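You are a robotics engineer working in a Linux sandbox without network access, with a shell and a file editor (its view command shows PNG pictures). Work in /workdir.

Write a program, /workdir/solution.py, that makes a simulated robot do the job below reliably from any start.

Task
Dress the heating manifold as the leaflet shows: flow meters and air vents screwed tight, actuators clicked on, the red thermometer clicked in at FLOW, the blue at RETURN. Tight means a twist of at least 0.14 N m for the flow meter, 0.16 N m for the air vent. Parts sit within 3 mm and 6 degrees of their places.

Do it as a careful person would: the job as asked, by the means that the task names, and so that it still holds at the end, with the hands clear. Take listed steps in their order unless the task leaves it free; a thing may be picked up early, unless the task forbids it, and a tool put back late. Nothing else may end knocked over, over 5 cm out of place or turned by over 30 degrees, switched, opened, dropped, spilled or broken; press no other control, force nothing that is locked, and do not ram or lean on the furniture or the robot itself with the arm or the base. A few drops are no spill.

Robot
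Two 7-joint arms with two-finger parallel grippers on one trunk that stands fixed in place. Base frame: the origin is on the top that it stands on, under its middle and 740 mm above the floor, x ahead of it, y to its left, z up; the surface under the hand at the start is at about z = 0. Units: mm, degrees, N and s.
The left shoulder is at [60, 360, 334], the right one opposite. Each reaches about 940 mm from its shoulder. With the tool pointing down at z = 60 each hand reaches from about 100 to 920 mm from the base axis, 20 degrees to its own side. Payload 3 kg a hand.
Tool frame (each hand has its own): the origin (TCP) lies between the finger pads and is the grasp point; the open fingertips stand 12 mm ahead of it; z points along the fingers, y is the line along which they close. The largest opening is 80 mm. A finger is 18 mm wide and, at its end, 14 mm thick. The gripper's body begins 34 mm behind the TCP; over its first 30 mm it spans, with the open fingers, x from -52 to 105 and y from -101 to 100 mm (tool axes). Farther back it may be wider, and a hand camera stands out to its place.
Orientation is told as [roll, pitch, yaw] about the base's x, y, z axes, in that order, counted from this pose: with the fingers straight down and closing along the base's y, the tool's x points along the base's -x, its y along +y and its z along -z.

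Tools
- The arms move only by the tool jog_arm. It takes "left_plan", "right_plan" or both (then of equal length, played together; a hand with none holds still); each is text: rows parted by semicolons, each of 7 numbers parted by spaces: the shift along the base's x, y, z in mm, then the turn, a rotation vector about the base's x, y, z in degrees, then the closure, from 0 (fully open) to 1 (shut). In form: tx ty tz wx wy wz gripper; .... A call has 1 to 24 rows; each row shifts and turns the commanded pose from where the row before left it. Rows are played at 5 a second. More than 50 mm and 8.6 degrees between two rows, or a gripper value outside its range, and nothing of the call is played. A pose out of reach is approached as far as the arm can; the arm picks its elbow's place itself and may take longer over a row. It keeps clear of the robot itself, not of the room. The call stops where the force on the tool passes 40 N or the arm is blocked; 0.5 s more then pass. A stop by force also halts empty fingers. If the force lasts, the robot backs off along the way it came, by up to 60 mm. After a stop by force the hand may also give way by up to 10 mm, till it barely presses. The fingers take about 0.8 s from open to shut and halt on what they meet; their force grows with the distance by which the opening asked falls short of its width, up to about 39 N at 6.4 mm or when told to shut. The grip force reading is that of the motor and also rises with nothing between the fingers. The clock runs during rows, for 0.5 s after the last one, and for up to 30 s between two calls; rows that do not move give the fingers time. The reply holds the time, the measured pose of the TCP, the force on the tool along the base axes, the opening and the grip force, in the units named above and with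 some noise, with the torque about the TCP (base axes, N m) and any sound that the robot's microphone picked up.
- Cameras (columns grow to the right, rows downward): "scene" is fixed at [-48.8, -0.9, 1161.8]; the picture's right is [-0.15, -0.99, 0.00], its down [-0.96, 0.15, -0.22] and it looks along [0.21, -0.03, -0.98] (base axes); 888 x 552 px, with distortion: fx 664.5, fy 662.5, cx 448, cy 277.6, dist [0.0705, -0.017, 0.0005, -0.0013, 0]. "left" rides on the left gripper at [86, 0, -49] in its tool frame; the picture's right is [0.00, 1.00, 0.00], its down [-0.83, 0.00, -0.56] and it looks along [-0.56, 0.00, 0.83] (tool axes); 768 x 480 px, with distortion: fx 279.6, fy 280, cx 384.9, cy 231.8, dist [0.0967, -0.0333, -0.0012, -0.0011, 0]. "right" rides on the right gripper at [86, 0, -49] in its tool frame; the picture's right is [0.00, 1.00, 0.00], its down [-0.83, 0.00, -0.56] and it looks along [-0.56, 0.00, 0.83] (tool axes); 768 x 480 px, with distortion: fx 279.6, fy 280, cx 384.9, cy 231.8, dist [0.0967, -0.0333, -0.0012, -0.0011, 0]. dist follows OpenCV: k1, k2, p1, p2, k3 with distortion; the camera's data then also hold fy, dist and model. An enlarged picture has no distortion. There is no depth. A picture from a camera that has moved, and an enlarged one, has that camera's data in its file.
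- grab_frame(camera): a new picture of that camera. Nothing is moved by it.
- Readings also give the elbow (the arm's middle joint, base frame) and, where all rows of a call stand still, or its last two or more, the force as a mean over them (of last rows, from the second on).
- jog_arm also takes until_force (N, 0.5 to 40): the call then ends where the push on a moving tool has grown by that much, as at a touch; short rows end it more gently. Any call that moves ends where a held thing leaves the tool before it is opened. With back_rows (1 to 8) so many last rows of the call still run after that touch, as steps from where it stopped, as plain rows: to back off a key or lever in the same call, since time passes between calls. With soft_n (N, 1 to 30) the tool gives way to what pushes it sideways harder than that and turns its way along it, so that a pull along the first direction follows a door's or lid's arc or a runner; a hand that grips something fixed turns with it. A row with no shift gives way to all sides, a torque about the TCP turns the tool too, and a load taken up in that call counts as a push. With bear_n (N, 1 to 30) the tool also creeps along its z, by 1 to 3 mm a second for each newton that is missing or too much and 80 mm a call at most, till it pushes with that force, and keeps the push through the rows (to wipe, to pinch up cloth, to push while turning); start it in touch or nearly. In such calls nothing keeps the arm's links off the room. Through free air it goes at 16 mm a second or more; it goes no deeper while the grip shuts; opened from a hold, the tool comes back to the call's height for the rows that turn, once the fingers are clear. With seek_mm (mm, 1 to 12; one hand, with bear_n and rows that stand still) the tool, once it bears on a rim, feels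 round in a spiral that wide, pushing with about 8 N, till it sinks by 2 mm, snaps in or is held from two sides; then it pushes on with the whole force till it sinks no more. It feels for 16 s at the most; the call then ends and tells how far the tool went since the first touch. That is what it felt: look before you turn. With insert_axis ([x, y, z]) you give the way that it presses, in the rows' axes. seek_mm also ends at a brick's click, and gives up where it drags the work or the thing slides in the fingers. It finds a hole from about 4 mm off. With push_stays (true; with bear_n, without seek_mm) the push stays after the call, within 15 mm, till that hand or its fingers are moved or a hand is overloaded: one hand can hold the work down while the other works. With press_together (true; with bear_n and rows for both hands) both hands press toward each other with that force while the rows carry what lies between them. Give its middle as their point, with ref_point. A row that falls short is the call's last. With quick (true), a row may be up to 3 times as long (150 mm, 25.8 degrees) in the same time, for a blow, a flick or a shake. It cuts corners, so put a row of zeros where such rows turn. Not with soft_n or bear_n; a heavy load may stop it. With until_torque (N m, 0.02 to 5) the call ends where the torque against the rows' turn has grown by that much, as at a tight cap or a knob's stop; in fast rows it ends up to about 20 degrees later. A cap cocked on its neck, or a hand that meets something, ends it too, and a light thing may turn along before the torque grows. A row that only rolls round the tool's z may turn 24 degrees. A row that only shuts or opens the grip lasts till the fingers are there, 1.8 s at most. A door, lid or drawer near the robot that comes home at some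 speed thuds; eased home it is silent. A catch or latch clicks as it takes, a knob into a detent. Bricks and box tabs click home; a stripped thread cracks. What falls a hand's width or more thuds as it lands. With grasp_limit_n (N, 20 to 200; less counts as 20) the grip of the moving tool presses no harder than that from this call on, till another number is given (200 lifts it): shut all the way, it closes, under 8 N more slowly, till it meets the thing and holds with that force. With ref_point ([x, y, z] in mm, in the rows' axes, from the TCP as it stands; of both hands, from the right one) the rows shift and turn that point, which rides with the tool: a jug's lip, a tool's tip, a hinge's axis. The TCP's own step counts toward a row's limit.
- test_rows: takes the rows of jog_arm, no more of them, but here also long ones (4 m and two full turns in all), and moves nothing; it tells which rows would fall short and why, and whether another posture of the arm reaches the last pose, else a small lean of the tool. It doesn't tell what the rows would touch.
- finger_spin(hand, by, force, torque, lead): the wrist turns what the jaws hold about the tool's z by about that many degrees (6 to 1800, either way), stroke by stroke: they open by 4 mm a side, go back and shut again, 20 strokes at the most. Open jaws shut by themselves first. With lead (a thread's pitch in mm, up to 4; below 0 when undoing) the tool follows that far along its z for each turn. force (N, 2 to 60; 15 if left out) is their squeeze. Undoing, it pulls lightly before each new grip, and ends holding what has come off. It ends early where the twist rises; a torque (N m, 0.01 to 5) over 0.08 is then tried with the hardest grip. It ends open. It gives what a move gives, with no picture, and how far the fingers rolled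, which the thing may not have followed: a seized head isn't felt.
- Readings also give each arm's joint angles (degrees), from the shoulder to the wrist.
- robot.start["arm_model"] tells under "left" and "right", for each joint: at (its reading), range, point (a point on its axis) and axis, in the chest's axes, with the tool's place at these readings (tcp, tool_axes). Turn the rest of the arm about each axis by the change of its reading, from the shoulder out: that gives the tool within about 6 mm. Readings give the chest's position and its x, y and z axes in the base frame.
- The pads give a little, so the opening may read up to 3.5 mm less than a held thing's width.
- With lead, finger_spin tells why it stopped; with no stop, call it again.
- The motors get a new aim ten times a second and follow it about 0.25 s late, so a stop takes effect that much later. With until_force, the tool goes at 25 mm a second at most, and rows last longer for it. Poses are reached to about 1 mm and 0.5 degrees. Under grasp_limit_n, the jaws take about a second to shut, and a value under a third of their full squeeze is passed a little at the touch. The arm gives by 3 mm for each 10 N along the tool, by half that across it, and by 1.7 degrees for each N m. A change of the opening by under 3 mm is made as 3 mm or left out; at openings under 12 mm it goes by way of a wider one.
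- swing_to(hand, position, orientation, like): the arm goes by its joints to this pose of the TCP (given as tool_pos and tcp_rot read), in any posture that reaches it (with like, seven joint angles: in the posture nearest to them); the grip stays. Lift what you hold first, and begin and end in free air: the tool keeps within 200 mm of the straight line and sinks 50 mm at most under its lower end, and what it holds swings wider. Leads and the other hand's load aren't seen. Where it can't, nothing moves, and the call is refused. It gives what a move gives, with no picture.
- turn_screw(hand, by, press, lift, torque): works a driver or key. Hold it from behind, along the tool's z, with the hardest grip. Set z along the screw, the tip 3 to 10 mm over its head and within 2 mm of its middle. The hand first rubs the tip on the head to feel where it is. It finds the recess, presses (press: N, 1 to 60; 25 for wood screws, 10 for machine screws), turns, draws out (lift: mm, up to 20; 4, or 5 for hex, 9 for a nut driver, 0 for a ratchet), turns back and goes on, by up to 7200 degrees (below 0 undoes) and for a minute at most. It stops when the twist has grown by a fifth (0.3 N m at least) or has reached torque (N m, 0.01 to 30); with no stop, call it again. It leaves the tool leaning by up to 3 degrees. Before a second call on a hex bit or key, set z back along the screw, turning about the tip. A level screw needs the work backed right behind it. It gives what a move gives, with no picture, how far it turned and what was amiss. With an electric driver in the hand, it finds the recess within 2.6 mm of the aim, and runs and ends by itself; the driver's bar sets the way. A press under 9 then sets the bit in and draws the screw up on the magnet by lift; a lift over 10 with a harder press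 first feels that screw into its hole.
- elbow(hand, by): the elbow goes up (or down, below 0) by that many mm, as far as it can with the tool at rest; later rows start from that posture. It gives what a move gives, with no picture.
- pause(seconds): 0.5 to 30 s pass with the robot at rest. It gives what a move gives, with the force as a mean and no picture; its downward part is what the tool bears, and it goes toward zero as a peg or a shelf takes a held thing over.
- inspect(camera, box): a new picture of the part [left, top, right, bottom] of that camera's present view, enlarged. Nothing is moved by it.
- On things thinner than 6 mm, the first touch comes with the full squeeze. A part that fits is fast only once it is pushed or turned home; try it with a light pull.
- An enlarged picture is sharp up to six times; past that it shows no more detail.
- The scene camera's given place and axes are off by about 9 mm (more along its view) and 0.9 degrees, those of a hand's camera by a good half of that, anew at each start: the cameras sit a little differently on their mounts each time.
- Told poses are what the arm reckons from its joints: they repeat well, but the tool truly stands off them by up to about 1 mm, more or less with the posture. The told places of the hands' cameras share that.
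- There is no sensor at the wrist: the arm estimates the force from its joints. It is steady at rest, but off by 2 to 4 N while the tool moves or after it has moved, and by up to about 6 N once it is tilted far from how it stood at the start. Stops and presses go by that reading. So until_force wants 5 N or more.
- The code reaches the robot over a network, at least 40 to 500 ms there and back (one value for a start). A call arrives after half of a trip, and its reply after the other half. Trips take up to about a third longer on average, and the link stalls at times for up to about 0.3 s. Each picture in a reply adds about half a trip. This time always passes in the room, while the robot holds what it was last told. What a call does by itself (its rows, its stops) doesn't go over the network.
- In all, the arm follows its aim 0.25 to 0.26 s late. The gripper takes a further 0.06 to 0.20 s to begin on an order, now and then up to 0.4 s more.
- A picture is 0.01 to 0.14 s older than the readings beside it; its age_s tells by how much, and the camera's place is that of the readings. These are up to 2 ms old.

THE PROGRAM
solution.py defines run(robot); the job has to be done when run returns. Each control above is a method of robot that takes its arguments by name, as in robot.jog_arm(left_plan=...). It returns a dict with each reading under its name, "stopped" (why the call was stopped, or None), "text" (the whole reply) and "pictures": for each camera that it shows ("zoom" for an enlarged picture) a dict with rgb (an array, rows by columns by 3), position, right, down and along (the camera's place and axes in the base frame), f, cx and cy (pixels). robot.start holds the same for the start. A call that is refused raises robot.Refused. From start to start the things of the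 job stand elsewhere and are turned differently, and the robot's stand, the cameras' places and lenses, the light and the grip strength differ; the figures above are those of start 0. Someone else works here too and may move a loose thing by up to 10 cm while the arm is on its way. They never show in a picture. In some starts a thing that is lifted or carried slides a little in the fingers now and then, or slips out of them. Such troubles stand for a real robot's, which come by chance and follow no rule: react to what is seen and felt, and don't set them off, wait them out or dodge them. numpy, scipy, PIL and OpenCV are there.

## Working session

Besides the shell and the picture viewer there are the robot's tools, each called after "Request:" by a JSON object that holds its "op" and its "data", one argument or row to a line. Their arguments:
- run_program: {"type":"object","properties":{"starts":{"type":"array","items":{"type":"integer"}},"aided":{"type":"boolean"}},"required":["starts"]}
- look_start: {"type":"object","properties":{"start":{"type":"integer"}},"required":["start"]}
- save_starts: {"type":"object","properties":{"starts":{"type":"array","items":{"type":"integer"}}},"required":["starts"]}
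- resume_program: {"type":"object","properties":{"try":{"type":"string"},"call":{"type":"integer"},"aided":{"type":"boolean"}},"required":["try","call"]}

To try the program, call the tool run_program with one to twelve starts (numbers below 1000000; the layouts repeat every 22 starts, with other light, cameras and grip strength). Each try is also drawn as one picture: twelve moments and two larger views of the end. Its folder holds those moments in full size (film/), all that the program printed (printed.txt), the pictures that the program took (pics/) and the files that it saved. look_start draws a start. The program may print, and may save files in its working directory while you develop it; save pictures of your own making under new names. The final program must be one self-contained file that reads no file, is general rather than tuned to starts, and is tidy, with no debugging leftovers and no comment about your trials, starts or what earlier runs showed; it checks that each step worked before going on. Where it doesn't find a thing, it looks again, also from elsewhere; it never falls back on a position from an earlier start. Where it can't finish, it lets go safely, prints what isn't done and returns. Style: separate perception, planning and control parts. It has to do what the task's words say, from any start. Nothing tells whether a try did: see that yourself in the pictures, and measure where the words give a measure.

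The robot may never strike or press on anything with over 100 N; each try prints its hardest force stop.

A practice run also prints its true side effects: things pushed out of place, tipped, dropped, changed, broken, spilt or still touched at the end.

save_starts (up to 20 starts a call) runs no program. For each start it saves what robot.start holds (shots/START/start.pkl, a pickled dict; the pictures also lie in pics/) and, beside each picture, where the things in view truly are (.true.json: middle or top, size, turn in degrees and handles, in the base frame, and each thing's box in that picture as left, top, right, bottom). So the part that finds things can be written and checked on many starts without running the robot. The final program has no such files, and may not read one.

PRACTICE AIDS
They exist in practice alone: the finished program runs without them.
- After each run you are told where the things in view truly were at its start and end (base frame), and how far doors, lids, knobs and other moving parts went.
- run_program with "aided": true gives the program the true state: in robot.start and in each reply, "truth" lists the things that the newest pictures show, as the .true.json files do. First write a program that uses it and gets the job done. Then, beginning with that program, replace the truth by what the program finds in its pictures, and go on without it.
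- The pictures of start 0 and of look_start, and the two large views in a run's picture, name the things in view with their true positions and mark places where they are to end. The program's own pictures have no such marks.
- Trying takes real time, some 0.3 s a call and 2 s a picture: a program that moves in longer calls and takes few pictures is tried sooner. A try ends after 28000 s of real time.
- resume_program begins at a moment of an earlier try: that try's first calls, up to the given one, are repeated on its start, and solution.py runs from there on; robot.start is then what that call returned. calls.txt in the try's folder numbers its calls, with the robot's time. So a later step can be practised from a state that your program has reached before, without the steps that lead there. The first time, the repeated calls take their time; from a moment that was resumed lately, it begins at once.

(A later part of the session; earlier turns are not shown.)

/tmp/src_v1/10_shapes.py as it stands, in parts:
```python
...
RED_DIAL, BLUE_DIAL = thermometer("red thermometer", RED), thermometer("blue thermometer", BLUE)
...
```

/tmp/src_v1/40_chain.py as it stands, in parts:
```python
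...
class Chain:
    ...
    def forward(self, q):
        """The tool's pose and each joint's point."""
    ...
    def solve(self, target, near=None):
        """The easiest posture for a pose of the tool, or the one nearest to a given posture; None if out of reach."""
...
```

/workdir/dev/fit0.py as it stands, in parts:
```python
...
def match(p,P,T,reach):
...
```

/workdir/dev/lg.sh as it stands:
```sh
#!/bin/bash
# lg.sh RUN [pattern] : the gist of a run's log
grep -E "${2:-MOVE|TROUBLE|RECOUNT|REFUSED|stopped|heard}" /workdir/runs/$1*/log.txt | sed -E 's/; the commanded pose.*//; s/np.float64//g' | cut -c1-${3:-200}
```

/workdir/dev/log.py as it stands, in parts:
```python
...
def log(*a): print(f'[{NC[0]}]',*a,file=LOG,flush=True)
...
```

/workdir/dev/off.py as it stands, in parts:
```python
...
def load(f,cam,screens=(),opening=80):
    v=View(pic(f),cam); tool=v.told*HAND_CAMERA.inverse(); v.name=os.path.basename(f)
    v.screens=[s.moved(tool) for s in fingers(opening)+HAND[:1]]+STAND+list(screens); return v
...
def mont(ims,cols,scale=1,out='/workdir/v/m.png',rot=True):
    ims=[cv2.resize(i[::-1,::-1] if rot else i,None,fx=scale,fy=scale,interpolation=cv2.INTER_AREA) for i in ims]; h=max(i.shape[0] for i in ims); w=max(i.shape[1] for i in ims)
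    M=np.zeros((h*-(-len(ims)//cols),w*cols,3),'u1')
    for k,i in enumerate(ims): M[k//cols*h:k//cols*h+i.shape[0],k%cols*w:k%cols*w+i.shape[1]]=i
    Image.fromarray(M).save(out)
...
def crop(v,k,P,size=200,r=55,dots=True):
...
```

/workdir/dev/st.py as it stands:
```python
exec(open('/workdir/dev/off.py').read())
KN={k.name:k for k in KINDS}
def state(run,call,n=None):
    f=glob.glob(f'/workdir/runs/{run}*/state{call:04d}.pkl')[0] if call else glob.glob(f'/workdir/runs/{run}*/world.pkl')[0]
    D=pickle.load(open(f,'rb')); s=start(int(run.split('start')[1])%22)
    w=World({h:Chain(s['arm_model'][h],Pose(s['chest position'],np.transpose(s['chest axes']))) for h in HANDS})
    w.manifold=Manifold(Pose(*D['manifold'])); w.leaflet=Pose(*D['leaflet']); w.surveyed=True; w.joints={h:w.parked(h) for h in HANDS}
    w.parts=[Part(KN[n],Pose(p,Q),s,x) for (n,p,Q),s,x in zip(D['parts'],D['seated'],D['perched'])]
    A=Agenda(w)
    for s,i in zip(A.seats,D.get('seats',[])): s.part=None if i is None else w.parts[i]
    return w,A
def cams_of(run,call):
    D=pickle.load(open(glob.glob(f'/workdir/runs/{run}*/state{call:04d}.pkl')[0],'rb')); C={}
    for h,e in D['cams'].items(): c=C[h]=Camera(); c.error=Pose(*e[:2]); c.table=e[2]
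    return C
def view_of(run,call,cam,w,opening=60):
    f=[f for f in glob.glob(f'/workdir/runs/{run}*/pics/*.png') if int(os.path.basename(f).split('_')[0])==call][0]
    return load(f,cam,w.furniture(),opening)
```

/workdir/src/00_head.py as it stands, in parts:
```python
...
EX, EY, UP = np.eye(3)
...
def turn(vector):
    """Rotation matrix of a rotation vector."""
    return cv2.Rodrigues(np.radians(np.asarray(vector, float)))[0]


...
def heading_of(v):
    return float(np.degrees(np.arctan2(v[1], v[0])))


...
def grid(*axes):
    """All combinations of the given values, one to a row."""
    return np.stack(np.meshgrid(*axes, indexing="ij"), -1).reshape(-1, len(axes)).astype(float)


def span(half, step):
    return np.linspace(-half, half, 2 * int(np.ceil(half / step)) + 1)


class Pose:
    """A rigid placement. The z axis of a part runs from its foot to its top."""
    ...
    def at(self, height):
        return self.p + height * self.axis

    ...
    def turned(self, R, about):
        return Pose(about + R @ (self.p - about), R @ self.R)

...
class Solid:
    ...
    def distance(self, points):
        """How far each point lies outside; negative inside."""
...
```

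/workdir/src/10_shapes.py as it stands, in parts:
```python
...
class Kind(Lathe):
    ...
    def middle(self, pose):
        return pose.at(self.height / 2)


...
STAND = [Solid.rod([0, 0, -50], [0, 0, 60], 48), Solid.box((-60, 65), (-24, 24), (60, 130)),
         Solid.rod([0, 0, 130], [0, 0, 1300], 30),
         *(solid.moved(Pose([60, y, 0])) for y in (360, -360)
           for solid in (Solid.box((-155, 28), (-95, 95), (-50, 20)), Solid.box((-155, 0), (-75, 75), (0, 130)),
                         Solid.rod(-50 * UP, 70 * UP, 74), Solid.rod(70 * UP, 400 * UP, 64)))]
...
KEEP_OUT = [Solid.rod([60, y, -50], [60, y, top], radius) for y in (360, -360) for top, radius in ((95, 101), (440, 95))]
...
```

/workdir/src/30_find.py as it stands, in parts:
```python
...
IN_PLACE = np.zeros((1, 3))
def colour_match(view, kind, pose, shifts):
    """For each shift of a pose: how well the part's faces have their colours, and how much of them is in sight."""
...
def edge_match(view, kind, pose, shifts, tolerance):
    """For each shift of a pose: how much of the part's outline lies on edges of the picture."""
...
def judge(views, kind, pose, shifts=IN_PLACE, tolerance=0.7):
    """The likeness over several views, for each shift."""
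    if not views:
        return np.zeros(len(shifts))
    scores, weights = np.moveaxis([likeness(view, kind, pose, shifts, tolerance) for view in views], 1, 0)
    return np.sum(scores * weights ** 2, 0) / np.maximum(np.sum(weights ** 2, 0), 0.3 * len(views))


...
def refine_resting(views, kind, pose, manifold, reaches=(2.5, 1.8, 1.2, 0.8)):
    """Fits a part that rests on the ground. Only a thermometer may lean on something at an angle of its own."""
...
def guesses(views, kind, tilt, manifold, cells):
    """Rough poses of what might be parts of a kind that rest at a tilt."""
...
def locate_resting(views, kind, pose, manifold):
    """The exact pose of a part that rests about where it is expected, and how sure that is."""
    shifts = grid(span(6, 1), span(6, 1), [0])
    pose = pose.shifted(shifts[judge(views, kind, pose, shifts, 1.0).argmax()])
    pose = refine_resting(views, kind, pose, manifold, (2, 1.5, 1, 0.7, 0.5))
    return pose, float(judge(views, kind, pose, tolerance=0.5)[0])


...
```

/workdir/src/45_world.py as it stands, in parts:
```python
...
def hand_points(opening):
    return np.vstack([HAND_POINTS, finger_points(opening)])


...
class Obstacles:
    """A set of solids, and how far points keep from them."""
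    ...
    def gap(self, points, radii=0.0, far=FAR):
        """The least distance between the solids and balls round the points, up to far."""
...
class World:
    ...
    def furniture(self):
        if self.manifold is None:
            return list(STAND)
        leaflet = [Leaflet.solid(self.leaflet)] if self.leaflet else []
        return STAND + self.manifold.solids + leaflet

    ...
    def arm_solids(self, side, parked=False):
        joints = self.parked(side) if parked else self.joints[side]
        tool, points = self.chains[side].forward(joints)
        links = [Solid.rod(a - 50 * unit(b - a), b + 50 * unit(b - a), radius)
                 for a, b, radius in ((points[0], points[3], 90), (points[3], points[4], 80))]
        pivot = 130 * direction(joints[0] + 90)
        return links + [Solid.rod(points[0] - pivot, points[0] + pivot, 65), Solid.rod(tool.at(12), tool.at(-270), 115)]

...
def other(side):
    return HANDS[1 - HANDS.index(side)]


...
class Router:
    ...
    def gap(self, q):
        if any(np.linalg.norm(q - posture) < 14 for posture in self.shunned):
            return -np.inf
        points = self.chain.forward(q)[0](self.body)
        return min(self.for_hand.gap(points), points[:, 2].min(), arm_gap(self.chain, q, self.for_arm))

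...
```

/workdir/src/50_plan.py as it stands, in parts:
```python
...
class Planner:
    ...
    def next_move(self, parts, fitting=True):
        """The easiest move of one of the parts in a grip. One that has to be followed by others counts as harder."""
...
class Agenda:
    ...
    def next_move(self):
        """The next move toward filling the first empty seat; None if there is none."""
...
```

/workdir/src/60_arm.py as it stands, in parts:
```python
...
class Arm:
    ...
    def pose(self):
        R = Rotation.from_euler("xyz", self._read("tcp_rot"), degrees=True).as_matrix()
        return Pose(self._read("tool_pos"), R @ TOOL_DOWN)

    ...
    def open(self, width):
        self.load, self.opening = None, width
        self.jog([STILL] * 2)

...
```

```bash
cd /workdir && export OMP_NUM_THREADS=1 OPENBLAS_NUM_THREADS=1 && cat >> dev/st.py <<'E'
def view_of(run,call,cam,w,opening=60):
    d=glob.glob(f'/workdir/runs/{run}*')[0]
    calls=[int(l.split()[0]) for l in open(d+'/calls.txt') if l.split() and l.split()[-1] in('inspect','grab_frame')]
    fs=sorted((f for f in glob.glob(d+'/pics/*.png') if '/000_' not in f),key=lambda f:int(os.path.basename(f).split('_')[0]))
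    return load(fs[calls.index(call)],cam,w.furniture(),opening)
E
cat > /tmp/a.py <<'E'
exec(open('/workdir/dev/st.py').read())
run='035_start27'; w,A=state(run,775); C=cams_of(run,775)
V=[view_of(run,c,C['left'],w,53) for c in (772,775)]; print([v.name for v in V])
p=[p for p in w.parts if p.kind is RED_DIAL][0]; k=p.kind
fl=p.pose.turned(turn(180*UP),p.pose.at(25))
ims=[]
for P in (p.pose,fl):
    P2=refine_resting(V,k,P,w.manifold)
    print(heading_of(P2.axis),judge(V,k,P2),[(colour_match(v,k,P2,IN_PLACE),edge_match(v,k,P2,IN_PLACE,.7)) for v in V])
    ims+=[crop(v,k,P2,300,40) for v in V]
cells=grid(453+span(60,3),289+span(60,3),[0]).reshape(41,41,3)
for t in (0,*k.tilts):
    for P in guesses(V,k,t,w.manifold,cells): print(t,k.middle(P),heading_of(P.axis),judge(V,k,refine_resting(V,k,P,w.manifold)))
Z=view_of(run,780,C['left'],w,53)
for P in (p.pose,fl): 
    P2,s=locate_resting([Z],k,P,w.manifold); print(s,colour_match(Z,k,P2,IN_PLACE),edge_match(Z,k,P2,IN_PLACE,.5)); ims.append(crop(Z,k,P2,300,40))
mont(ims,4)
E
python3 /tmp/a.py
```

```text
['825_left.png', '828_left.png']
79.40448318013479 [0.71] [((array([0.98]), array([1.])), array([0.6])), ((array([0.71]), array([1.])), array([0.61]))]
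-101.82297934506283 [0.7] [((array([0.99]), array([1.])), array([0.64])), ((array([0.59]), array([1.])), array([0.63]))]
48.4 [453.68 291.33  13.63] 75.0 [0.3]
48.4 [456.35 299.65  13.63] 135.0 [0.27]
48.4 [451.65 295.65  13.63] 44.99999999999999 [0.27]
90.0 [457.11 306.59  20.  ] -105.0 [0.7]
90.0 [450.89 289.41  20.  ] 75.0 [0.71]
180.0 [453. 299.  16.] 0.0 [0.35]
0.5310684604424594 (array([0.47]), array([1.])) [0.59]
0.9622973061510852 (array([0.99]), array([1.])) [0.94]
```

View /workdir/v/m.png

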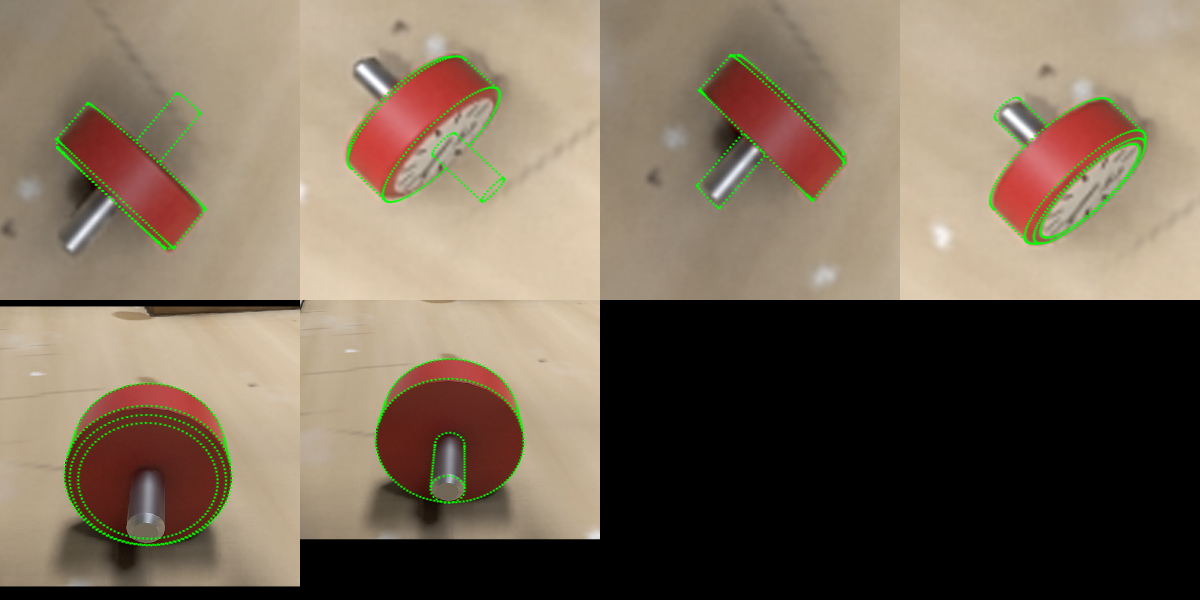

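```bash
cd /workdir && export OMP_NUM_THREADS=1 OPENBLAS_NUM_THREADS=1 && cat > /tmp/a.py <<'E'
exec(open('/workdir/dev/st.py').read())
def rep(w,side,tool,q0,z):
    ch=w.chains[side]; t=Pose([*tool.p[:2],z],tool.R); q=ch.solve(t,q0); _,pts=ch.forward(q)
    print(side,t.p,'axis',t.axis,'x',t.R[:,0],'q',q.round(),'\n  elbow',pts[3],'wrist',pts[4],'j7',pts[6])
    for name,S in (('stand',STAND[:3]),('bases',STAND[3:]),('keep',KEEP_OUT),('other',w.arm_solids(other(side),True))):
        O=Obstacles(S); O.FAR=300
        elbow, wrist = pts[3], pts[4]
        balls = np.vstack([np.linspace(elbow, wrist, 7), t.at(-210), t([40, -40, -135]), t([40, 40, -135])]);radii = np.array([80, 80, 75, 70, 70, 70, 65, 60, 35, 35])
        d=np.min([s.distance(balls) for s in S],0)-radii
        print('  ',name,'hand',round(O.gap(t(hand_points(31)),far=300)),'balls',d.round())
for run,call,z in (('035_start27',247,80),('035_start27',1287,40),('035_start27',1382,60)):
    w,A=state(run,call); mv=A.next_move(); rep(w,mv.side,mv.put.tool,mv.put.joints,z)
E
python3 /tmp/a.py
```

```text
right [423.2  252.47  80.  ] axis [ 0.89 -0.33 -0.31] x [ 0.29 -0.11  0.95] q [ 74.  59.  -0.  77. -74.  80. -45.] 
  elbow [145.42 -57.68 423.33] wrist [235.26 255.12 203.57] j7 [333.84 285.01 110.94]
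   stand hand 279 balls [ 46.  50.  76. 114. 155. 191. 231. 283. 369. 296.]
   bases hand 94 balls [171. 224. 195. 158. 121.  90.  75.  56. 171. 164.]
   keep hand 63 balls [139. 193. 164. 127.  90.  59.  44.  25. 140. 133.]
   other hand 166 balls [212. 158. 114.  78.  56.  63.  90. 135. 206. 195.]
right [374.52 252.    40.  ] axis [ 0.77 -0.28 -0.57] x [ 0.54 -0.2   0.82] q [ 74.  56.   0.  83. -63.  67. -45.] 
  elbow [142.91 -64.04 444.5 ] wrist [227.1  239.03 209.41] j7 [297.57 280.01  97.39]
   stand hand 246 balls [ 47.  48.  70. 105. 142. 181. 216. 264. 347. 272.]
   bases hand 68 balls [167. 216. 203. 166. 128.  96.  77.  37. 150. 148.]
   keep hand 37 balls [132. 185. 172. 135.  97.  65.  46.   6. 119. 117.]
   other hand 152 balls [221. 168. 123.  85.  57.  56.  85. 109. 199. 189.]
right [374.52 252.    60.  ] axis [ 0.77 -0.28 -0.57] x [ 0.54 -0.2   0.82] q [ 74.  53.   1.  85. -63.  68. -46.] 
  elbow [142.31 -69.22 457.89] wrist [226.26 238.33 228.62] j7 [297.57 280.01 117.39]
   stand hand 246 balls [ 48.  47.  69. 103. 140. 183. 221. 267. 348. 274.]
   bases hand 68 balls [165. 212. 206. 168. 129.  96.  77.  37. 150. 148.]
   keep hand 37 balls [128. 180. 175. 137.  98.  65.  46.   6. 119. 117.]
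   other hand 137 balls [230. 174. 128.  87.  55.  48.  72.  94. 184. 175.]
```

```bash
cd /workdir && dev/lg.sh 035_start35 "MOVE|TROUBLE|RECOUNT|stopped|heard" 200 | head -40; dev/lg.sh 035_start26 "MOVE|TROUBLE|RECOUNT|stopped|heard" 200 | head -40
```

```text
[51] RECOUNT gone [] new 20 missing [] cpu 48
[51] MOVE adapter ring ^ left hook [ 181.5 -285.7    5.5] tilt 0 -> [ 181.5 -225.7    5.5] cost 1.2 0.8 cpu 55
[55] TROUBLE swing_to was refused: it found no way there; nothing moved
[56] TROUBLE swing_to was refused: it found no way there; nothing moved
[57] TROUBLE swing_to was refused: it found no way there; nothing moved
[61] * jog_arm l {'until_force': 8} t=102 [ 182.9 -228.6   30.5] F [ 0.6 -0.9  1.5] w 80.0 q7 58.0 T -0.18 stopped in row 3 (left hand): the force on the tool changed by as much as was asked
[70] RECOUNT gone [] new [('adapter ring', [184.0, -270.0, 6.0], 0)] missing [] cpu 58
[70] MOVE adapter ring ^ left hook [ 184.3 -270.5    5.5] tilt 0 -> [ 184.3 -235.5    5.5] cost 0.8 0.8 cpu 65
[88] RECOUNT gone [] new [('adapter ring', [186.0, -264.0, 6.0], 0)] missing [] cpu 68
[88] MOVE adapter ring ^ left h9.5 t25 s0 r0 [ 186.4 -263.8    5.5] tilt 0 -> [480.  400.    5.5] cost 3.0 0.1 cpu 68
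[97] TROUBLE the fingers met something on their way to the adapter ring
[106] RECOUNT gone [] new [] missing [] cpu 69
[106] MOVE flow meter 1 right h44 t0 s0 r0 [444.8  88.9  28. ] tilt 0 -> [375.3 -66.3  94.5] cost 0.1 0.1 cpu 69
[134] * finger_spin r {'by': 480, 'force': 15, 'lead': 1.5, 'torque': 0.25} t=304 [374.8 -65.4 109.9] F [ 1.2 -0.8 -0.4] w 25.3 q7 10.2 T 0.04 fingers rolled: 85.0 | strokes: 4 | stopped: it turns too
[149] MOVE flow meter ~ left h46 t-90 s0 r0 [381.7 132.2  11. ] tilt 97 -> [480. 400.  11.] cost 0.2 0.1 cpu 71
[168] MOVE flow meter ^ left h42 t72 s0 r0 [480.9 404.   11. ] tilt 97 -> [480. 400.  28.] cost 0.2 0.3 cpu 72
[186] MOVE flow meter 2 left h44 t0 s0 r0 [480.2 399.9  28. ] tilt 0 -> [ 375.3 -116.3   94.5] cost 0.1 0.0 cpu 73
[214] * finger_spin l {'by': 480, 'force': 15, 'lead': 1.5, 'torque': 0.25} t=509 [ 375.8 -115.1  113.2] F [ 0.  -0.2 -1.4] w 25.5 q7 -44.4 T -0.19 fingers rolled: 294.0 | strokes: 6 | stopped: the tw
[308] TROUBLE the flow meter does not come tight
[319] RECOUNT gone [] new [] missing [] cpu 75
[319] MOVE flow meter 2 left h44 t0 s0 r0 [ 376.7 -115.9   94.4] tilt 0 -> [ 375.3 -116.3   94.5] cost 0.0 0.0 cpu 75
[331] * jog_arm l {'until_force': 10} t=767 [ 375.6 -115.6  114.8] F [ 0.7 -0.2 -0.3] w 15.4 q7 118.4 T -0.23 stopped in row 2 (left hand): the force on the tool changed by as much as was asked
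[331] TROUBLE the flow meter is stuck
[341] RECOUNT gone [] new [] missing [] cpu 76
[341] MOVE flow meter 2 left h44 t0 s0 r0 [ 376.8 -116.    94.5] tilt 0 -> [ 375.3 -116.3   94.5] cost 0.0 0.0 cpu 76
[351] * finger_spin l {'by': -1800, 'force': 40, 'lead': -1.5} t=806 [ 376.  -115.4  120. ] F [ 0.3  0.9 -2.2] w 15.4 q7 119.2 T -0.2 fingers rolled: -200.0 | strokes: 2 | stopped: it has come off its
[371] * finger_spin l {'by': 480, 'force': 15, 'lead': 1.5, 'torque': 0.25} t=916 [ 375.9 -115.2  110.6] F [-0.4  0.5 -1. ] w 25.3 q7 -73.9 T -0.24 fingers rolled: 181.0 | strokes: 4 | stopped: the tw
[465] TROUBLE the flow meter does not come tight
[477] RECOUNT gone [] new [] missing [] cpu 78
[477] MOVE flow meter 2 left h44 t0 s0 r0 [ 376.7 -115.9   94.6] tilt 0 -> [ 375.3 -116.3   94.5] cost 0.0 -0.0 cpu 78
[489] * jog_arm l {'until_force': 10} t=1175 [ 375.4 -115.7  114. ] F [-0.2 -0.6 -2. ] w 15.4 q7 119.1 T -0.2 stopped in row 2 (left hand): the force on the tool changed by as much as was asked
[489] TROUBLE the flow meter is stuck
[499] RECOUNT gone [] new [] missing [] cpu 79
[499] MOVE flow meter 2 left h44 t0 s0 r0 [ 376.6 -115.8   94.4] tilt 0 -> [ 375.3 -116.3   94.5] cost 0.0 -0.0 cpu 79
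[509] * finger_spin l {'by': -1800, 'force': 40, 'lead': -1.5} t=1226 [ 375.7 -115.   120.2] F [ 1.8  0.9 -1.9] w 15.4 q7 119.4 T -0.13 fingers rolled: -350.0 | strokes: 3 | stopped: it has come off i
[529] * finger_spin l {'by': 480, 'force': 15, 'lead': 1.5, 'torque': 0.25} t=1340 [ 374.4 -116.5  113. ] F [-1.3  0.2 -2.5] w 25.5 q7 -68.9 T -0.16 fingers rolled: 240.0 | strokes: 5 | stopped: the t
[623] TROUBLE the flow meter does not come tight
[634] RECOUNT gone [] new [] missing [] cpu 81
[634] MOVE flow meter 2 left h44 t0 s0 r0 [ 376.8 -115.9   94.3] tilt 0 -> [ 375.3 -116.3   94.5] cost 0.0 -0.0 cpu 81
[646] * jog_arm l {'until_force': 10} t=1594 [ 375.2 -116.1  114.9] F [ 0.9 -0.4 -1.4] w 15.4 q7 119.2 T 0.03 stopped in row 2 (left hand): the force on the tool changed by as much as was asked
[50] RECOUNT gone [] new 20 missing [] cpu 53
[50] MOVE adapter ring ^ left hook [ 181.6 -341.1    5.5] tilt 0 -> [ 259.5 -386.1    5.5] cost 3.8 1.6 cpu 59
[59] TROUBLE the fingers met something on their way to the adapter ring
[68] RECOUNT gone [] new [] missing [] cpu 60
[68] MOVE adapter ring ^ left h9.5 t15 s0 r0 [ 231.3 -421.5    5.5] tilt 0 -> [480.  250.    5.5] cost 0.4 0.1 cpu 69
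[73] TROUBLE swing_to was refused: it found no way there; nothing moved
[90] MOVE adapter ring ^ left hook [ 180.2 -339.2    5.5] tilt 0 -> [ 180.2 -399.2    5.5] cost 1.5 1.7 cpu 77
[108] RECOUNT gone [] new [('adapter ring', [168.0, -347.0, 6.0], 0)] missing [] cpu 79
[108] MOVE flow meter 1 right h44 t0 s0 r0 [497.9  78.   28. ] tilt 0 -> [375.  -64.9  94.5] cost -0.0 0.1 cpu 88
[137] * finger_spin r {'by': 480, 'force': 15, 'lead': 1.5, 'torque': 0.25} t=354 [375.6 -65.7 111.4] F [ 0.5 -0.2 -1.4] w 25.5 q7 29.8 T -0.08 fingers rolled: 85.0 | strokes: 3 | stopped: it turns to
[231] TROUBLE the flow meter does not come tight
[242] RECOUNT gone [] new [] missing [] cpu 90
[242] MOVE flow meter 1 right h44 t0 s0 r0 [375.9 -65.8  94.8] tilt 0 -> [375.  -64.9  94.5] cost 0.1 0.1 cpu 90
[254] * jog_arm r {'until_force': 10} t=630 [375.1 -65.7 113.8] F [-0.3 -0.8 -0.3] w 15.5 q7 -190.5 T -0.19 stopped in row 1 (right hand): the force on the tool changed by as much as was asked
[254] TROUBLE the flow meter is stuck
[263] RECOUNT gone [] new [] missing [] cpu 91
[263] MOVE flow meter 1 right h44 t0 s0 r0 [375.9 -65.9  94.7] tilt 0 -> [375.  -64.9  94.5] cost 0.1 0.1 cpu 91
[273] * finger_spin r {'by': -1800, 'force': 40, 'lead': -1.5} t=697 [374.8 -65.8 120.2] F [ 0.4 -1.1 -1.6] w 15.5 q7 -191.2 T -0.1 fingers rolled: -450.0 | strokes: 5 | stopped: it has come off its t
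[293] * finger_spin r {'by': 480, 'force': 15, 'lead': 1.5, 'torque': 0.25} t=812 [374.9 -66.  110. ] F [ 0.7  0.4 -0.6] w 25.4 q7 9.8 T -0.17 fingers rolled: 85.0 | strokes: 3 | stopped: it turns too
[387] TROUBLE the flow meter does not come tight
[398] RECOUNT gone [] new [] missing [] cpu 93
[398] MOVE flow meter 1 right h44 t0 s0 r0 [375.8 -65.8  95. ] tilt 0 -> [375.  -64.9  94.5] cost 0.0 0.1 cpu 93
[410] * jog_arm r {'until_force': 10} t=1086 [374.7 -66.7 114.6] F [ 0.5  0.5 -1.2] w 15.5 q7 -191.7 T -0.15 stopped in row 1 (right hand): the force on the tool changed by as much as was asked
[410] TROUBLE the flow meter is stuck
[419] RECOUNT gone [] new [] missing [] cpu 94
[419] MOVE flow meter 1 right h44 t0 s0 r0 [375.8 -65.8  94.5] tilt 0 -> [375.  -64.9  94.5] cost 0.0 0.1 cpu 94
[429] * finger_spin r {'by': -1800, 'force': 40, 'lead': -1.5} t=1141 [374.8 -65.6 120.4] F [ 0.1 -0.3 -0.5] w 15.5 q7 -193.1 T -0.02 fingers rolled: -360.0 | strokes: 3 | stopped: it has come off its
[449] * finger_spin r {'by': 480, 'force': 15, 'lead': 1.5, 'torque': 0.25} t=1266 [375.4 -66.6 109.3] F [ 0.9 -1.4  1. ] w 25.4 q7 -64.3 T -0.18 fingers rolled: 184.0 | strokes: 4 | stopped: the twis
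[543] TROUBLE the flow meter does not come tight
[554] RECOUNT gone [] new [] missing [] cpu 96
[554] MOVE flow meter 1 right h44 t0 s0 r0 [375.9 -65.8  94.7] tilt 0 -> [375.  -64.9  94.5] cost 0.0 0.1 cpu 96
[566] * jog_arm r {'until_force': 10} t=1543 [375.5 -65.  113.6] F [ 0.1  0.2 -1.1] w 15.5 q7 -189.6 T -0.16 stopped in row 1 (right hand): the force on the tool changed by as much as was asked
[566] TROUBLE the flow meter is stuck
[576] RECOUNT gone [] new [] missing [] cpu 97
[576] MOVE flow meter 1 right h44 t0 s0 r0 [375.9 -65.9  94.3] tilt 0 -> [375.  -64.9  94.5] cost -0.0 0.0 cpu 97
[586] * finger_spin r {'by': -1800, 'force': 40, 'lead': -1.5} t=1600 [375.  -66.4 120.3] F [ 0.4 -2.1 -1.5] w 15.5 q7 -184.2 T -0.2 fingers rolled: -320.0 | strokes: 3 | stopped: it has come off its 
[605] * finger_spin r {'by': 480, 'force': 15, 'lead': 1.5, 'torque': 0.25} t=1722 [374.8 -65.4 110. ] F [ 0.5 -0.9 -1.8] w 25.5 q7 -67.4 T -0.12 fingers rolled: 194.0 | strokes: 4 | stopped: the twis
[699] TROUBLE the flow meter does not come tight
[710] RECOUNT gone [] new [] missing [] cpu 99
[710] MOVE flow meter 1 right h44 t0 s0 r0 [375.9 -66.1  94.4] tilt 0 -> [375.  -64.9  94.5] cost -0.0 0.0 cpu 99
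```

```bash
cd /workdir && dev/L 035_start26 130 175 220; echo; dev/L 035_start35 128 149 220; echo;  dev/L 035_start35 208 240 220
```

```text
[130]   jog_arm r  t=263 [375.1 -65.8 115. ] F [ 0.1 -1.3  0.1] w 26.3 q7 19.2 T 0.06 
[131]   jog_arm r  t=264 [376.  -66.5 112.2] F [-0.6 -0.6 -0.4] w 26.3 q7 18.0 T 0.05 
[132]   jog_arm r  t=266 [376.5 -66.  115.3] F [-0.5 -0.4 -0.2] w 26.3 q7 18.8 T -0.01 
[135]   jog_arm r  t=267 [376.5 -66.  115.3] F [-0.6 -0.6 -0.4] w 26.3 q7 18.8 T 0.0 
[136] * finger_spin r {'by': 1028, 'force': 15, 'lead': 1.5} t=328 [375.1 -65.8 111.8] F [ 1.4 -0.7 -1.5] w 25.5 q7 102.2 T 0.02 fingers rolled: 980.0 | strokes: 6
[137] * finger_spin r {'by': 480, 'force': 15, 'lead': 1.5, 'torque': 0.25} t=354 [375.6 -65.7 111.4] F [ 0.5 -0.2 -1.4] w 25.5 q7 29.8 T -0.08 fingers rolled: 85.0 | strokes: 3 | stopped: it turns too hard, or the strok
[138]   jog_arm r  t=356 [375.6 -65.7 111.4] F [ 0.3 -0.1 -1.4] w 25.5 q7 29.8 T -0.07 
[139]   jog_arm r  t=357 [375.6 -65.7 110.4] F [ 0.3 -0.1 -0.7] w 25.5 q7 29.9 T -0.07 
[142]   jog_arm r  t=359 [375.6 -65.7 110.5] F [ 0.2 -0.1 -0.9] w 25.5 q7 29.9 T -0.06 
[143]   jog_arm r  t=361 [375.5 -65.6 110.2] F [ 0.9 -0.3  0.1] w 25.5 q7 -9.0 T -0.03 
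[144] * jog_arm r {'grasp_limit_n': 200} t=362 [375.4 -65.5 110.3] F [ 0.1  0.1 -0.2] w 15.4 q7 -8.9 T -0.05 
[145]   jog_arm r  t=364 [376.2 -66.2 110.3] F [ 1.  -2.1  1.4] w 15.3 q7 68.8 T -0.1 
[146]   jog_arm r  t=366 [375.7 -65.7 110.3] F [-0.1 -0.2  1.2] w 26.3 q7 68.9 T -0.13 
[147]   jog_arm r  t=368 [375.6 -65.7 110.5] F [-0.3 -1.2 -0.5] w 26.3 q7 -9.0 T -0.15 
[148] * jog_arm r {'grasp_limit_n': 200} t=370 [375.4 -65.5 110.5] F [-1.5 -0.4 -0.4] w 15.4 q7 -9.0 T -0.11 
[149]   jog_arm r  t=372 [375.7 -66.1 110.5] F [-0.4 -1.3 -1.1] w 15.3 q7 69.1 T 0.05 
[150]   jog_arm r  t=373 [375.7 -66.1 110.4] F [-0.3 -0.9 -1. ] w 26.3 q7 69.1 T -0.09 
[151]   jog_arm r  t=376 [375.7 -65.6 110.5] F [0.8 1.3 0.4] w 26.3 q7 -8.6 T 0.08 
[152] * jog_arm r {'grasp_limit_n': 200} t=377 [375.5 -65.4 110.6] F [-0.6  2.2  0.5] w 15.4 q7 -8.5 T 0.06 
[153]   jog_arm r  t=379 [376.5 -66.7 110.5] F [ 2.4 -3.2 -0.6] w 15.3 q7 68.8 T 0.16 
[154]   jog_arm r  t=381 [375.8 -65.9 110.4] F [ 0.2 -0.3 -0.8] w 26.3 q7 69.0 T -0.04 
[155]   jog_arm r  t=383 [375.9 -65.7 111.1] F [-0.7 -1.4  0.1] w 26.3 q7 -9.0 T -0.13 
[156] * jog_arm r {'grasp_limit_n': 200} t=384 [375.5 -65.5 111.1] F [-2.5  0.   0. ] w 15.4 q7 -9.0 T -0.18 
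[157]   jog_arm r  t=387 [377.2 -66.6 111.1] F [ 3.8 -4.4  0.2] w 15.3 q7 69.0 T 0.04 
[158]   jog_arm r  t=389 [377.2 -66.6 111.1] F [ 0.7 -0.4 -0.4] w 26.3 q7 68.9 T -0.09 
[159]   jog_arm r  t=391 [375.9 -65.5 110.1] F [ 0.8 -0.2 -0.8] w 26.3 q7 -8.6 T -0.14 
[160] * jog_arm r {'grasp_limit_n': 200} t=392 [375.6 -65.3 110.1] F [-1.   0.9 -0.4] w 15.4 q7 -8.6 T -0.17 
[161]   jog_arm r  t=395 [376.6 -66.3 109.9] F [ 2.  -1.1 -1.6] w 15.3 q7 69.5 T 0.01 
[162]   jog_arm r  t=396 [375.6 -65.8 110.1] F [ 0.2  0.  -1.7] w 26.3 q7 69.7 T -0.07 
[163]   jog_arm r  t=398 [375.6 -65.7 110.1] F [ 1.1 -0.4 -1.5] w 26.3 q7 -8.5 T -0.07 
[164] * jog_arm r {'grasp_limit_n': 200} t=400 [375.4 -65.5 110.2] F [ 0.1  0.2 -0.8] w 15.4 q7 -8.4 T -0.03 
[165]   jog_arm r  t=402 [375.7 -66.2 110.2] F [ 0.5 -2.6  0.3] w 15.3 q7 69.4 T 0.05 
[166]   jog_arm r  t=404 [375.7 -66.  110.3] F [ 0.4  0.2 -0.1] w 26.3 q7 69.4 T -0.07 
[167]   jog_arm r  t=406 [375.5 -65.7 110.6] F [-1.5 -0.7  0.6] w 26.3 q7 -8.2 T -0.06 
[168] * jog_arm r {'grasp_limit_n': 200} t=407 [375.3 -65.6 110.6] F [-2.5  0.4  0.9] w 15.4 q7 -8.2 T -0.09 
[169]   jog_arm r  t=410 [376.7 -66.5 110.9] F [ 1.2 -3.1 -0.6] w 15.3 q7 69.4 T 0.19 
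[170]   jog_arm r  t=411 [375.8 -65.7 110.8] F [-0.9  0.1 -0.4] w 26.3 q7 69.6 T 0.01 
[171]   jog_arm r  t=413 [375.7 -65.4 110.4] F [-0.4  0.5 -1.3] w 26.3 q7 -8.4 T -0.01 
[172] * jog_arm r {'grasp_limit_n': 200} t=415 [375.5 -65.2 110.4] F [-1.4  1.4 -1.3] w 15.4 q7 -8.6 T -0.01 
[173]   jog_arm r  t=417 [375.7 -66.2 110.1] F [-0.4 -4.   0.4] w 15.3 q7 69.7 T 0.07 
[174]   jog_arm r  t=418 [375.9 -66.1 110.2] F [-0.3 -0.9  0.1] w 26.3 q7 69.7 T -0.04 
[175]   jog_arm r  t=421 [375.6 -65.9 110.4] F [-0.1 -1.2  0.9] w 26.3 q7 -9.2 T -0.11 

[128]   jog_arm r  t=209 [373.1 -65.9 112.8] F [ 0.1 -0.6  1.3] w 26.5 q7 19.3 T 0.13 
[129]   jog_arm r  t=210 [373.3 -66.2 114.7] F [-0.4 -0.7  0.4] w 26.5 q7 19.3 T 0.04 
[132]   jog_arm r  t=211 [373.2 -66.2 114.7] F [-0.5 -0.7  0.6] w 26.5 q7 19.3 T 0.04 
[133] * finger_spin r {'by': 997, 'force': 15, 'lead': 1.5} t=271 [374.6 -65.2 110.9] F [ 1.3 -0.8  0.6] w 25.5 q7 103.2 T 0.12 fingers rolled: 980.0 | strokes: 6
[134] * finger_spin r {'by': 480, 'force': 15, 'lead': 1.5, 'torque': 0.25} t=304 [374.8 -65.4 109.9] F [ 1.2 -0.8 -0.4] w 25.3 q7 10.2 T 0.04 fingers rolled: 85.0 | strokes: 4 | stopped: it turns too hard, or the stroke
[135]   jog_arm r  t=305 [374.8 -65.4 109.9] F [ 1.2 -0.9 -0.5] w 25.3 q7 10.2 T 0.04 
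[136]   jog_arm r  t=306 [373.4 -66.  110.9] F [ 1.7 -0.8 -0.3] w 25.3 q7 10.1 T 0.18 
[139]   jog_arm r  t=307 [373.3 -66.  110.9] F [ 1.5 -0.8 -0.2] w 25.3 q7 10.1 T 0.18 
[140]   jog_arm r  t=308 [373.3 -65.9 110.6] F [ 0.6 -0.2 -0.3] w 25.3 q7 -29.2 T 0.03 
[141] * jog_arm r {'grasp_limit_n': 200} t=310 [374.4 -65.8 110.6] F [ 3.3 -1.3 -0.4] w 15.4 q7 -29.0 T 0.01 
[142]   jog_arm r  t=312 [372.4 -65.2 110.9] F [-2.7  1.   1.2] w 15.4 q7 49.5 T 0.34 
[143]   jog_arm r  t=313 [373.4 -65.5 110.6] F [-0.1 -0.6  1. ] w 26.5 q7 49.4 T 0.14 
[144]   jog_arm r  t=315 [373.1 -66.3 110.4] F [ 1.6 -1.1  0.7] w 26.5 q7 -28.1 T -0.02 
[145] * jog_arm r {'grasp_limit_n': 200} t=316 [374.  -66.6 110.7] F [ 4.8 -2.   0.7] w 15.4 q7 -28.1 T 0.08 
[146]   jog_arm r  t=319 [372.7 -65.2 110.6] F [-1.9  3.7  0.4] w 15.4 q7 49.2 T 0.3 
[147]   jog_arm r  t=320 [372.7 -65.1 110.6] F [-0.4 -0.3  0.5] w 30.4 q7 49.2 T 0.11 
[148]   jog_arm r  t=321 [372.8 -65.9 169.3] F [ 0.9 -1.3 -1.4] w 30.4 q7 45.2 T 0.14 
[149]   locate_fitted flow meter d=[ 0.1 -0.3 -0. ] ang=0.3 s=0.87
[149] MOVE flow meter ~ left h46 t-90 s0 r0 [381.7 132.2  11. ] tilt 97 -> [480. 400.  11.] cost 0.2 0.1 cpu 71

[208]   jog_arm l  t=412 [ 377.9 -116.4  111. ] F [ 0.4  1.6 -0.2] w 26.5 q7 -62.3 T -0.12 
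[209]   jog_arm l  t=413 [ 376.8 -116.3  114.1] F [0.  0.1 0. ] w 26.5 q7 -62.2 T -0.15 
[212]   jog_arm l  t=414 [ 376.8 -116.3  114. ] F [0.  0.1 0. ] w 26.5 q7 -62.2 T -0.14 
[213] * finger_spin l {'by': 772, 'force': 15, 'lead': 1.5} t=464 [ 375.5 -115.9  111.7] F [ 0.4 -0.2 -0.7] w 25.8 q7 -99.7 T -0.24 fingers rolled: 772.0 | strokes: 6
[214] * finger_spin l {'by': 480, 'force': 15, 'lead': 1.5, 'torque': 0.25} t=509 [ 375.8 -115.1  113.2] F [ 0.  -0.2 -1.4] w 25.5 q7 -44.4 T -0.19 fingers rolled: 294.0 | strokes: 6 | stopped: the twist at the wrist ros
[215]   jog_arm l  t=510 [ 375.8 -115.1  113.1] F [-0.1 -0.2 -1.3] w 25.5 q7 -44.4 T -0.21 
[216]   jog_arm l  t=511 [ 377.  -116.5  110.6] F [-0.2  0.5  0. ] w 25.5 q7 -44.7 T 0.1 
[219]   jog_arm l  t=512 [ 376.9 -116.5  110.6] F [-0.2  0.6  0.1] w 25.5 q7 -44.7 T 0.11 
[220]   jog_arm l  t=513 [ 376.9 -116.2  110.3] F [ 1.  -0.1  0.4] w 25.5 q7 -8.7 T 0.05 
[221] * jog_arm l {'grasp_limit_n': 200} t=515 [ 375.8 -116.6  110.3] F [-2.2  0.1  0.9] w 15.4 q7 -8.9 T -0.06 
[222]   jog_arm l  t=517 [ 376.4 -115.6  110.5] F [-0.7  2.3 -1.5] w 15.4 q7 -80.3 T -0.03 
[223]   jog_arm l  t=518 [ 377.2 -115.8  110.4] F [ 0.9 -0.3 -1.6] w 26.5 q7 -80.8 T -0.12 
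[224]   jog_arm l  t=520 [ 376.9 -116.8  111.1] F [ 0.8  1.  -1.2] w 26.5 q7 -8.5 T -0.12 
[225] * jog_arm l {'grasp_limit_n': 200} t=521 [ 375.7 -116.7  109.6] F [-1.4  0.7 -0.8] w 15.4 q7 -8.6 T -0.11 
[226]   jog_arm l  t=523 [ 375.5 -115.7  110. ] F [-1.4  2.4  0. ] w 15.4 q7 -80.1 T 0.12 
[227]   jog_arm l  t=524 [ 377.2 -116.3  110.2] F [ 1.2  0.2 -1. ] w 26.5 q7 -80.4 T -0.26 
[228]   jog_arm l  t=526 [ 377.  -116.2  110.2] F [1.3 0.2 0. ] w 26.5 q7 -8.3 T -0.22 
[229] * jog_arm l {'grasp_limit_n': 200} t=528 [ 375.6 -116.6  110.4] F [-1.2  0.4  1.2] w 15.4 q7 -8.4 T 0.1 
[230]   jog_arm l  t=530 [ 376.5 -115.3  110.3] F [-2.5  4.3  0.7] w 15.4 q7 -81.0 T 0.01 
[231]   jog_arm l  t=532 [ 376.5 -115.3  110.3] F [ 0.1  1.4 -0.5] w 26.5 q7 -81.0 T -0.13 
[232]   jog_arm l  t=534 [ 377.2 -116.1  110. ] F [-0.4 -0.3 -0.8] w 26.5 q7 -8.9 T 0.05 
[233] * jog_arm l {'grasp_limit_n': 200} t=535 [ 375.8 -116.5  109.9] F [-3.7 -0.4 -0.7] w 15.4 q7 -9.0 T -0.09 
[234]   jog_arm l  t=537 [ 375.1 -116.1  110.3] F [-3.1  0.8 -1.6] w 15.4 q7 -80.5 T -0.05 
[235]   jog_arm l  t=539 [ 375.  -116.1  110.2] F [ 1.1  0.1 -2.5] w 26.5 q7 -80.5 T -0.17 
[236]   jog_arm l  t=541 [ 376.4 -116.3  111. ] F [ 1.1 -0.4  1. ] w 26.5 q7 -8.8 T -0.04 
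[237] * jog_arm l {'grasp_limit_n': 200} t=542 [ 375.6 -116.5  110.6] F [-2.2 -0.8  1. ] w 15.4 q7 -8.9 T 0.08 
[238]   jog_arm l  t=544 [ 375.8 -115.5  110.8] F [-4.1  2.6  0.7] w 15.4 q7 -80.1 T -0.03 
[239]   jog_arm l  t=546 [ 375.7 -115.5  110.8] F [ 0.  -0.4 -0.9] w 26.5 q7 -80.1 T -0.14 
[240]   jog_arm l  t=548 [ 376.7 -115.6  110.5] F [0.7 0.3 0.3] w 26.5 q7 -8.5 T -0.17 
```

```bash
cd /workdir && ls runs | tr '\n' ' '; grep -il "crack" runs/*/*.txt | head; cat dev/t_mech.py | head -80
```

```text
003_start0 004_start0 005_start0 006_start1 007_start0 008_start0 009_start2 010_start0 011_start0 012_start0 013_start0 014_start0 015_start0 016_start0 017_start0 018_start0 018_start3 018_start5 019_start20 019_start3 020_start1 020_start10 020_start13 020_start14 020_start16 020_start5 020_start8 020_start9 021_start0 021_start1 021_start2 021_start3 021_start4 021_start5 022_start0 023_start0 024_start0 025_start11 025_start12 025_start14 025_start15 025_start17 025_start18 025_start19 025_start20 025_start21 025_start6 025_start7 026_start22 026_start23 026_start25 027_start28 027_start29 027_start33 027_start34 027_start36 028_start37 028_start39 028_start41 028_start42 028_start43 029_start23 030_start23 031_start23 032_start23 033_start23 034_start23 035_start26 035_start27 035_start35 def bear(h,seatpose,n,rows=8,**k):
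    h.arm.jog([STILL]*rows,bear_n=n,**k); log('     foot',(h.arm.pose*h.arm.load.held).p-seatpose.p)
def run(robot):
    c,seats=resumed(robot)
    if c is None: c=Crew(robot); c.survey(); seats=leaflet_steps(c.world.manifold)
    save_state(c,seats); w=c.world
    for i in (15,19,10,5):
        seat=seats[i]
        while not seat.part:
            save_state(c,seats); mv=Planner(w,seat).next_move(w.loose(seat.kind)); log('MOVE',seat.name,mv.side,mv.grip,bool(mv.seat),mv.part.middle)
            h=Handling(c,mv); a=h.arm; h.take()
            if not mv.seat: h.put_down(); continue
            S=h._aim(); a.settle(h._tool_for(S).shifted((seat.mouth+3)*UP))
            if seat.kind is VENT:
                bear(h,S,8,12)
                for k in range(6): c.link('finger_spin',hand=a.side,by=240,force=15,lead=1.5); log('     foot',(a.pose*a.load.held).p-S.p)
            else:
                for n in (5,8,12,16,20,25,30): bear(h,S,n,12 if n==5 else 6)
                for k in range(8): a.jog([[0,0,1.5,0,0,0]]+[STILL]*3,until_force=20); log('     foot',(a.pose*a.load.held).p-S.p)
                h._see_load(); bear(h,S,25,12)
            h._let_go(S,True); seat.part=h.part
            locate_fitted(h._close_up(seat.kind,S,[p for p in w.parts if p.pose.is_near(S,8,180)]),seat.kind,S)
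        if i==15: seats[19]=Seat('act',ACTUATOR,seat.pose,RING,seat.base)
```

```bash
cd /workdir && cat > /tmp/tq.py <<'E'
import re,sys,glob,numpy as np
for f in sorted(glob.glob('/workdir/runs/03[0-9]*/log.txt')):
    L=[l for l in open(f)]
    rows=[]
    for l in L:
        m=re.match(r'\[(\d+)\] . (\w+) (\w) (\{.*?\})? ?t=\d+ .*w ([\d.]+) q7 ([-\d.]+) T ([-\d.]+)',l)
        if m: rows.append((int(m[1]),m[2],m[3],m[4] or '',float(m[5]),float(m[6]),float(m[7])))
    out={}
    for i in range(len(rows)-2):
        a,b,c=rows[i:i+3]
        if 'grasp_limit' in a[3] and abs(b[5]-a[5])>25 and b[1]=='jog_arm' and c[4]>b[4]+5:
            out.setdefault((a[2],'meter' if a[4]<20 else 'vent'),[]).append((a[6],b[6],c[6]))
    for k,v in out.items():
        v=np.array(v); print(f.split('/')[-2],k,len(v),'mean grip,roll,open',v.mean(0).round(3),'sd',v.std(0).round(3),'roll-open %.3f sd %.3f'%((v[:,1]-v[:,2]).mean(),(v[:,1]-v[:,2]).std()),'roll-grip %.3f sd %.3f'%((v[:,1]-v[:,0]).mean(),(v[:,1]-v[:,0]).std()))
E
python3 /tmp/tq.py
```

```text
035_start26 ('r', 'meter') 210 mean grip,roll,open [-0.045  0.08  -0.048] sd [0.067 0.084 0.064] roll-open 0.128 sd 0.057 roll-grip 0.125 sd 0.096
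035_start26 ('l', 'meter') 34 mean grip,roll,open [-0.049  0.098 -0.021] sd [0.126 0.104 0.093] roll-open 0.119 sd 0.079 roll-grip 0.147 sd 0.117
035_start26 ('l', 'vent') 6 mean grip,roll,open [0.093 0.263 0.065] sd [0.041 0.134 0.033] roll-open 0.198 sd 0.123 roll-grip 0.170 sd 0.118
035_start27 ('r', 'meter') 17 mean grip,roll,open [0.035 0.146 0.002] sd [0.092 0.095 0.111] roll-open 0.144 sd 0.087 roll-grip 0.111 sd 0.128
035_start27 ('l', 'meter') 16 mean grip,roll,open [0.044 0.188 0.044] sd [0.041 0.068 0.045] roll-open 0.144 sd 0.068 roll-grip 0.144 sd 0.068
035_start27 ('l', 'vent') 9 mean grip,roll,open [0.032 0.174 0.042] sd [0.047 0.075 0.049] roll-open 0.132 sd 0.088 roll-grip 0.142 sd 0.087
035_start35 ('r', 'meter') 114 mean grip,roll,open [-0.073  0.075 -0.066] sd [0.078 0.087 0.073] roll-open 0.142 sd 0.052 roll-grip 0.149 sd 0.105
035_start35 ('l', 'meter') 154 mean grip,roll,open [-0.074  0.051 -0.082] sd [0.094 0.11  0.093] roll-open 0.133 sd 0.088 roll-grip 0.126 sd 0.128
```

```bash
cd /workdir && for r in 030 031 032 033 034; do echo == $r; wc -l runs/${r}_start23/log.txt; done; grep -n "finger_spin" runs/03[0-4]*/log.txt | cut -c1-330 | head -30; grep -h "turns too hard" runs/035*/log.txt | head -1; cat dev/t_x.py | head -40; cat dev/resume.json
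```

```text
== 030
18 runs/030_start23/log.txt
== 031
14 runs/031_start23/log.txt
== 032
66 runs/032_start23/log.txt
== 033
9 runs/033_start23/log.txt
== 034
9 runs/034_start23/log.txt
[137] * finger_spin r {'by': 480, 'force': 15, 'lead': 1.5, 'torque': 0.25} t=354 [375.6 -65.7 111.4] F [ 0.5 -0.2 -1.4] w 25.5 q7 29.8 T -0.08 fingers rolled: 85.0 | strokes: 3 | stopped: it turns too hard, or the strokes slip, at about 0.20 N m
def run(robot):
    c,seats=resumed(robot); a=c.arms['left']; a.opening=42.5; a.line(a.aim.shifted(80*UP)); rng=np.random.default_rng(1); out=[]; why={}
    def test(side,rows):
        try: t=robot.test_rows(**{side+'_plan':';'.join(' '.join(f'{v:.2f}' for v in (*r,0.45)) for r in rows)})['text']
        except robot.Refused as e: t='refused '+str(e)
        m=re.search(r'\(row (\d+): ([^;]*);',t); k=re.sub(r'\d+','',m[2]) if m else t[:30]; why[k]=why.get(k,0)+1
        return (int(m[1]),m[2]) if m else (0,'')
    for side in HANDS:
        a=c.arms[side]; c.take_turn(a); a.open(44)
        c.travel(a,a.chain.solve(Pose([330,100 if side=='left' else -100,260],TOOL_DOWN))); a.jog([STILL]); c.note_postures()
        n=0
        while n<260:
            sg=rng.choice([1,-1]); base=np.array([60,360*sg,0.]); b=-sg*rng.uniform(-30,100); way=direction(b); tilt=rng.choice([-25,-15,0,45,50,55,55,60]); z=rng.choice([17,17,30,82])+(6 if tilt==60 else 0)
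            az=rng.uniform(-45,45)
            R=turn(UP*(b+az+(0 if tilt>0 else 180)))@turn(tilt*EY)@TOOL_DOWN
            far=Pose(base+way*220+z*UP,R)
            q=a.chain.solve(far); q2=None if q is None else a.chain.solve(far.shifted(-way*95),q)
            if q is None or q2 is None or max(a.chain.awkwardness(q),a.chain.awkwardness(q2))>2.6 or np.abs(q-a.joints)[[2,4,6]].max()>170: continue
            n+=1; rows=[a.pose.offset_to(far.shifted((260-z)*UP)),np.r_[0,0,z-260,0,0,0]]
            k,w=test(side,rows+[np.r_[-way*7,0,0,0]]*22)
            if k>3 and 'body' in w or 'other' in w:
                d=7*(k-3)-2; k2,w2=test(side,rows+[np.r_[-way*d,0,0,0]]+[np.r_[-way*1,0,0,0]]*14)
                if k2>3: P=far.shifted(-way*(d+k2-4)); out.append((side,w2,P.p,P.R,(tilt,az,b*-sg)))
    pickle.dump(out,open('probe.pkl','wb')); print(why,len(out))
{"start":23,"state":"026_start23/state0318.pkl","call":326}
```

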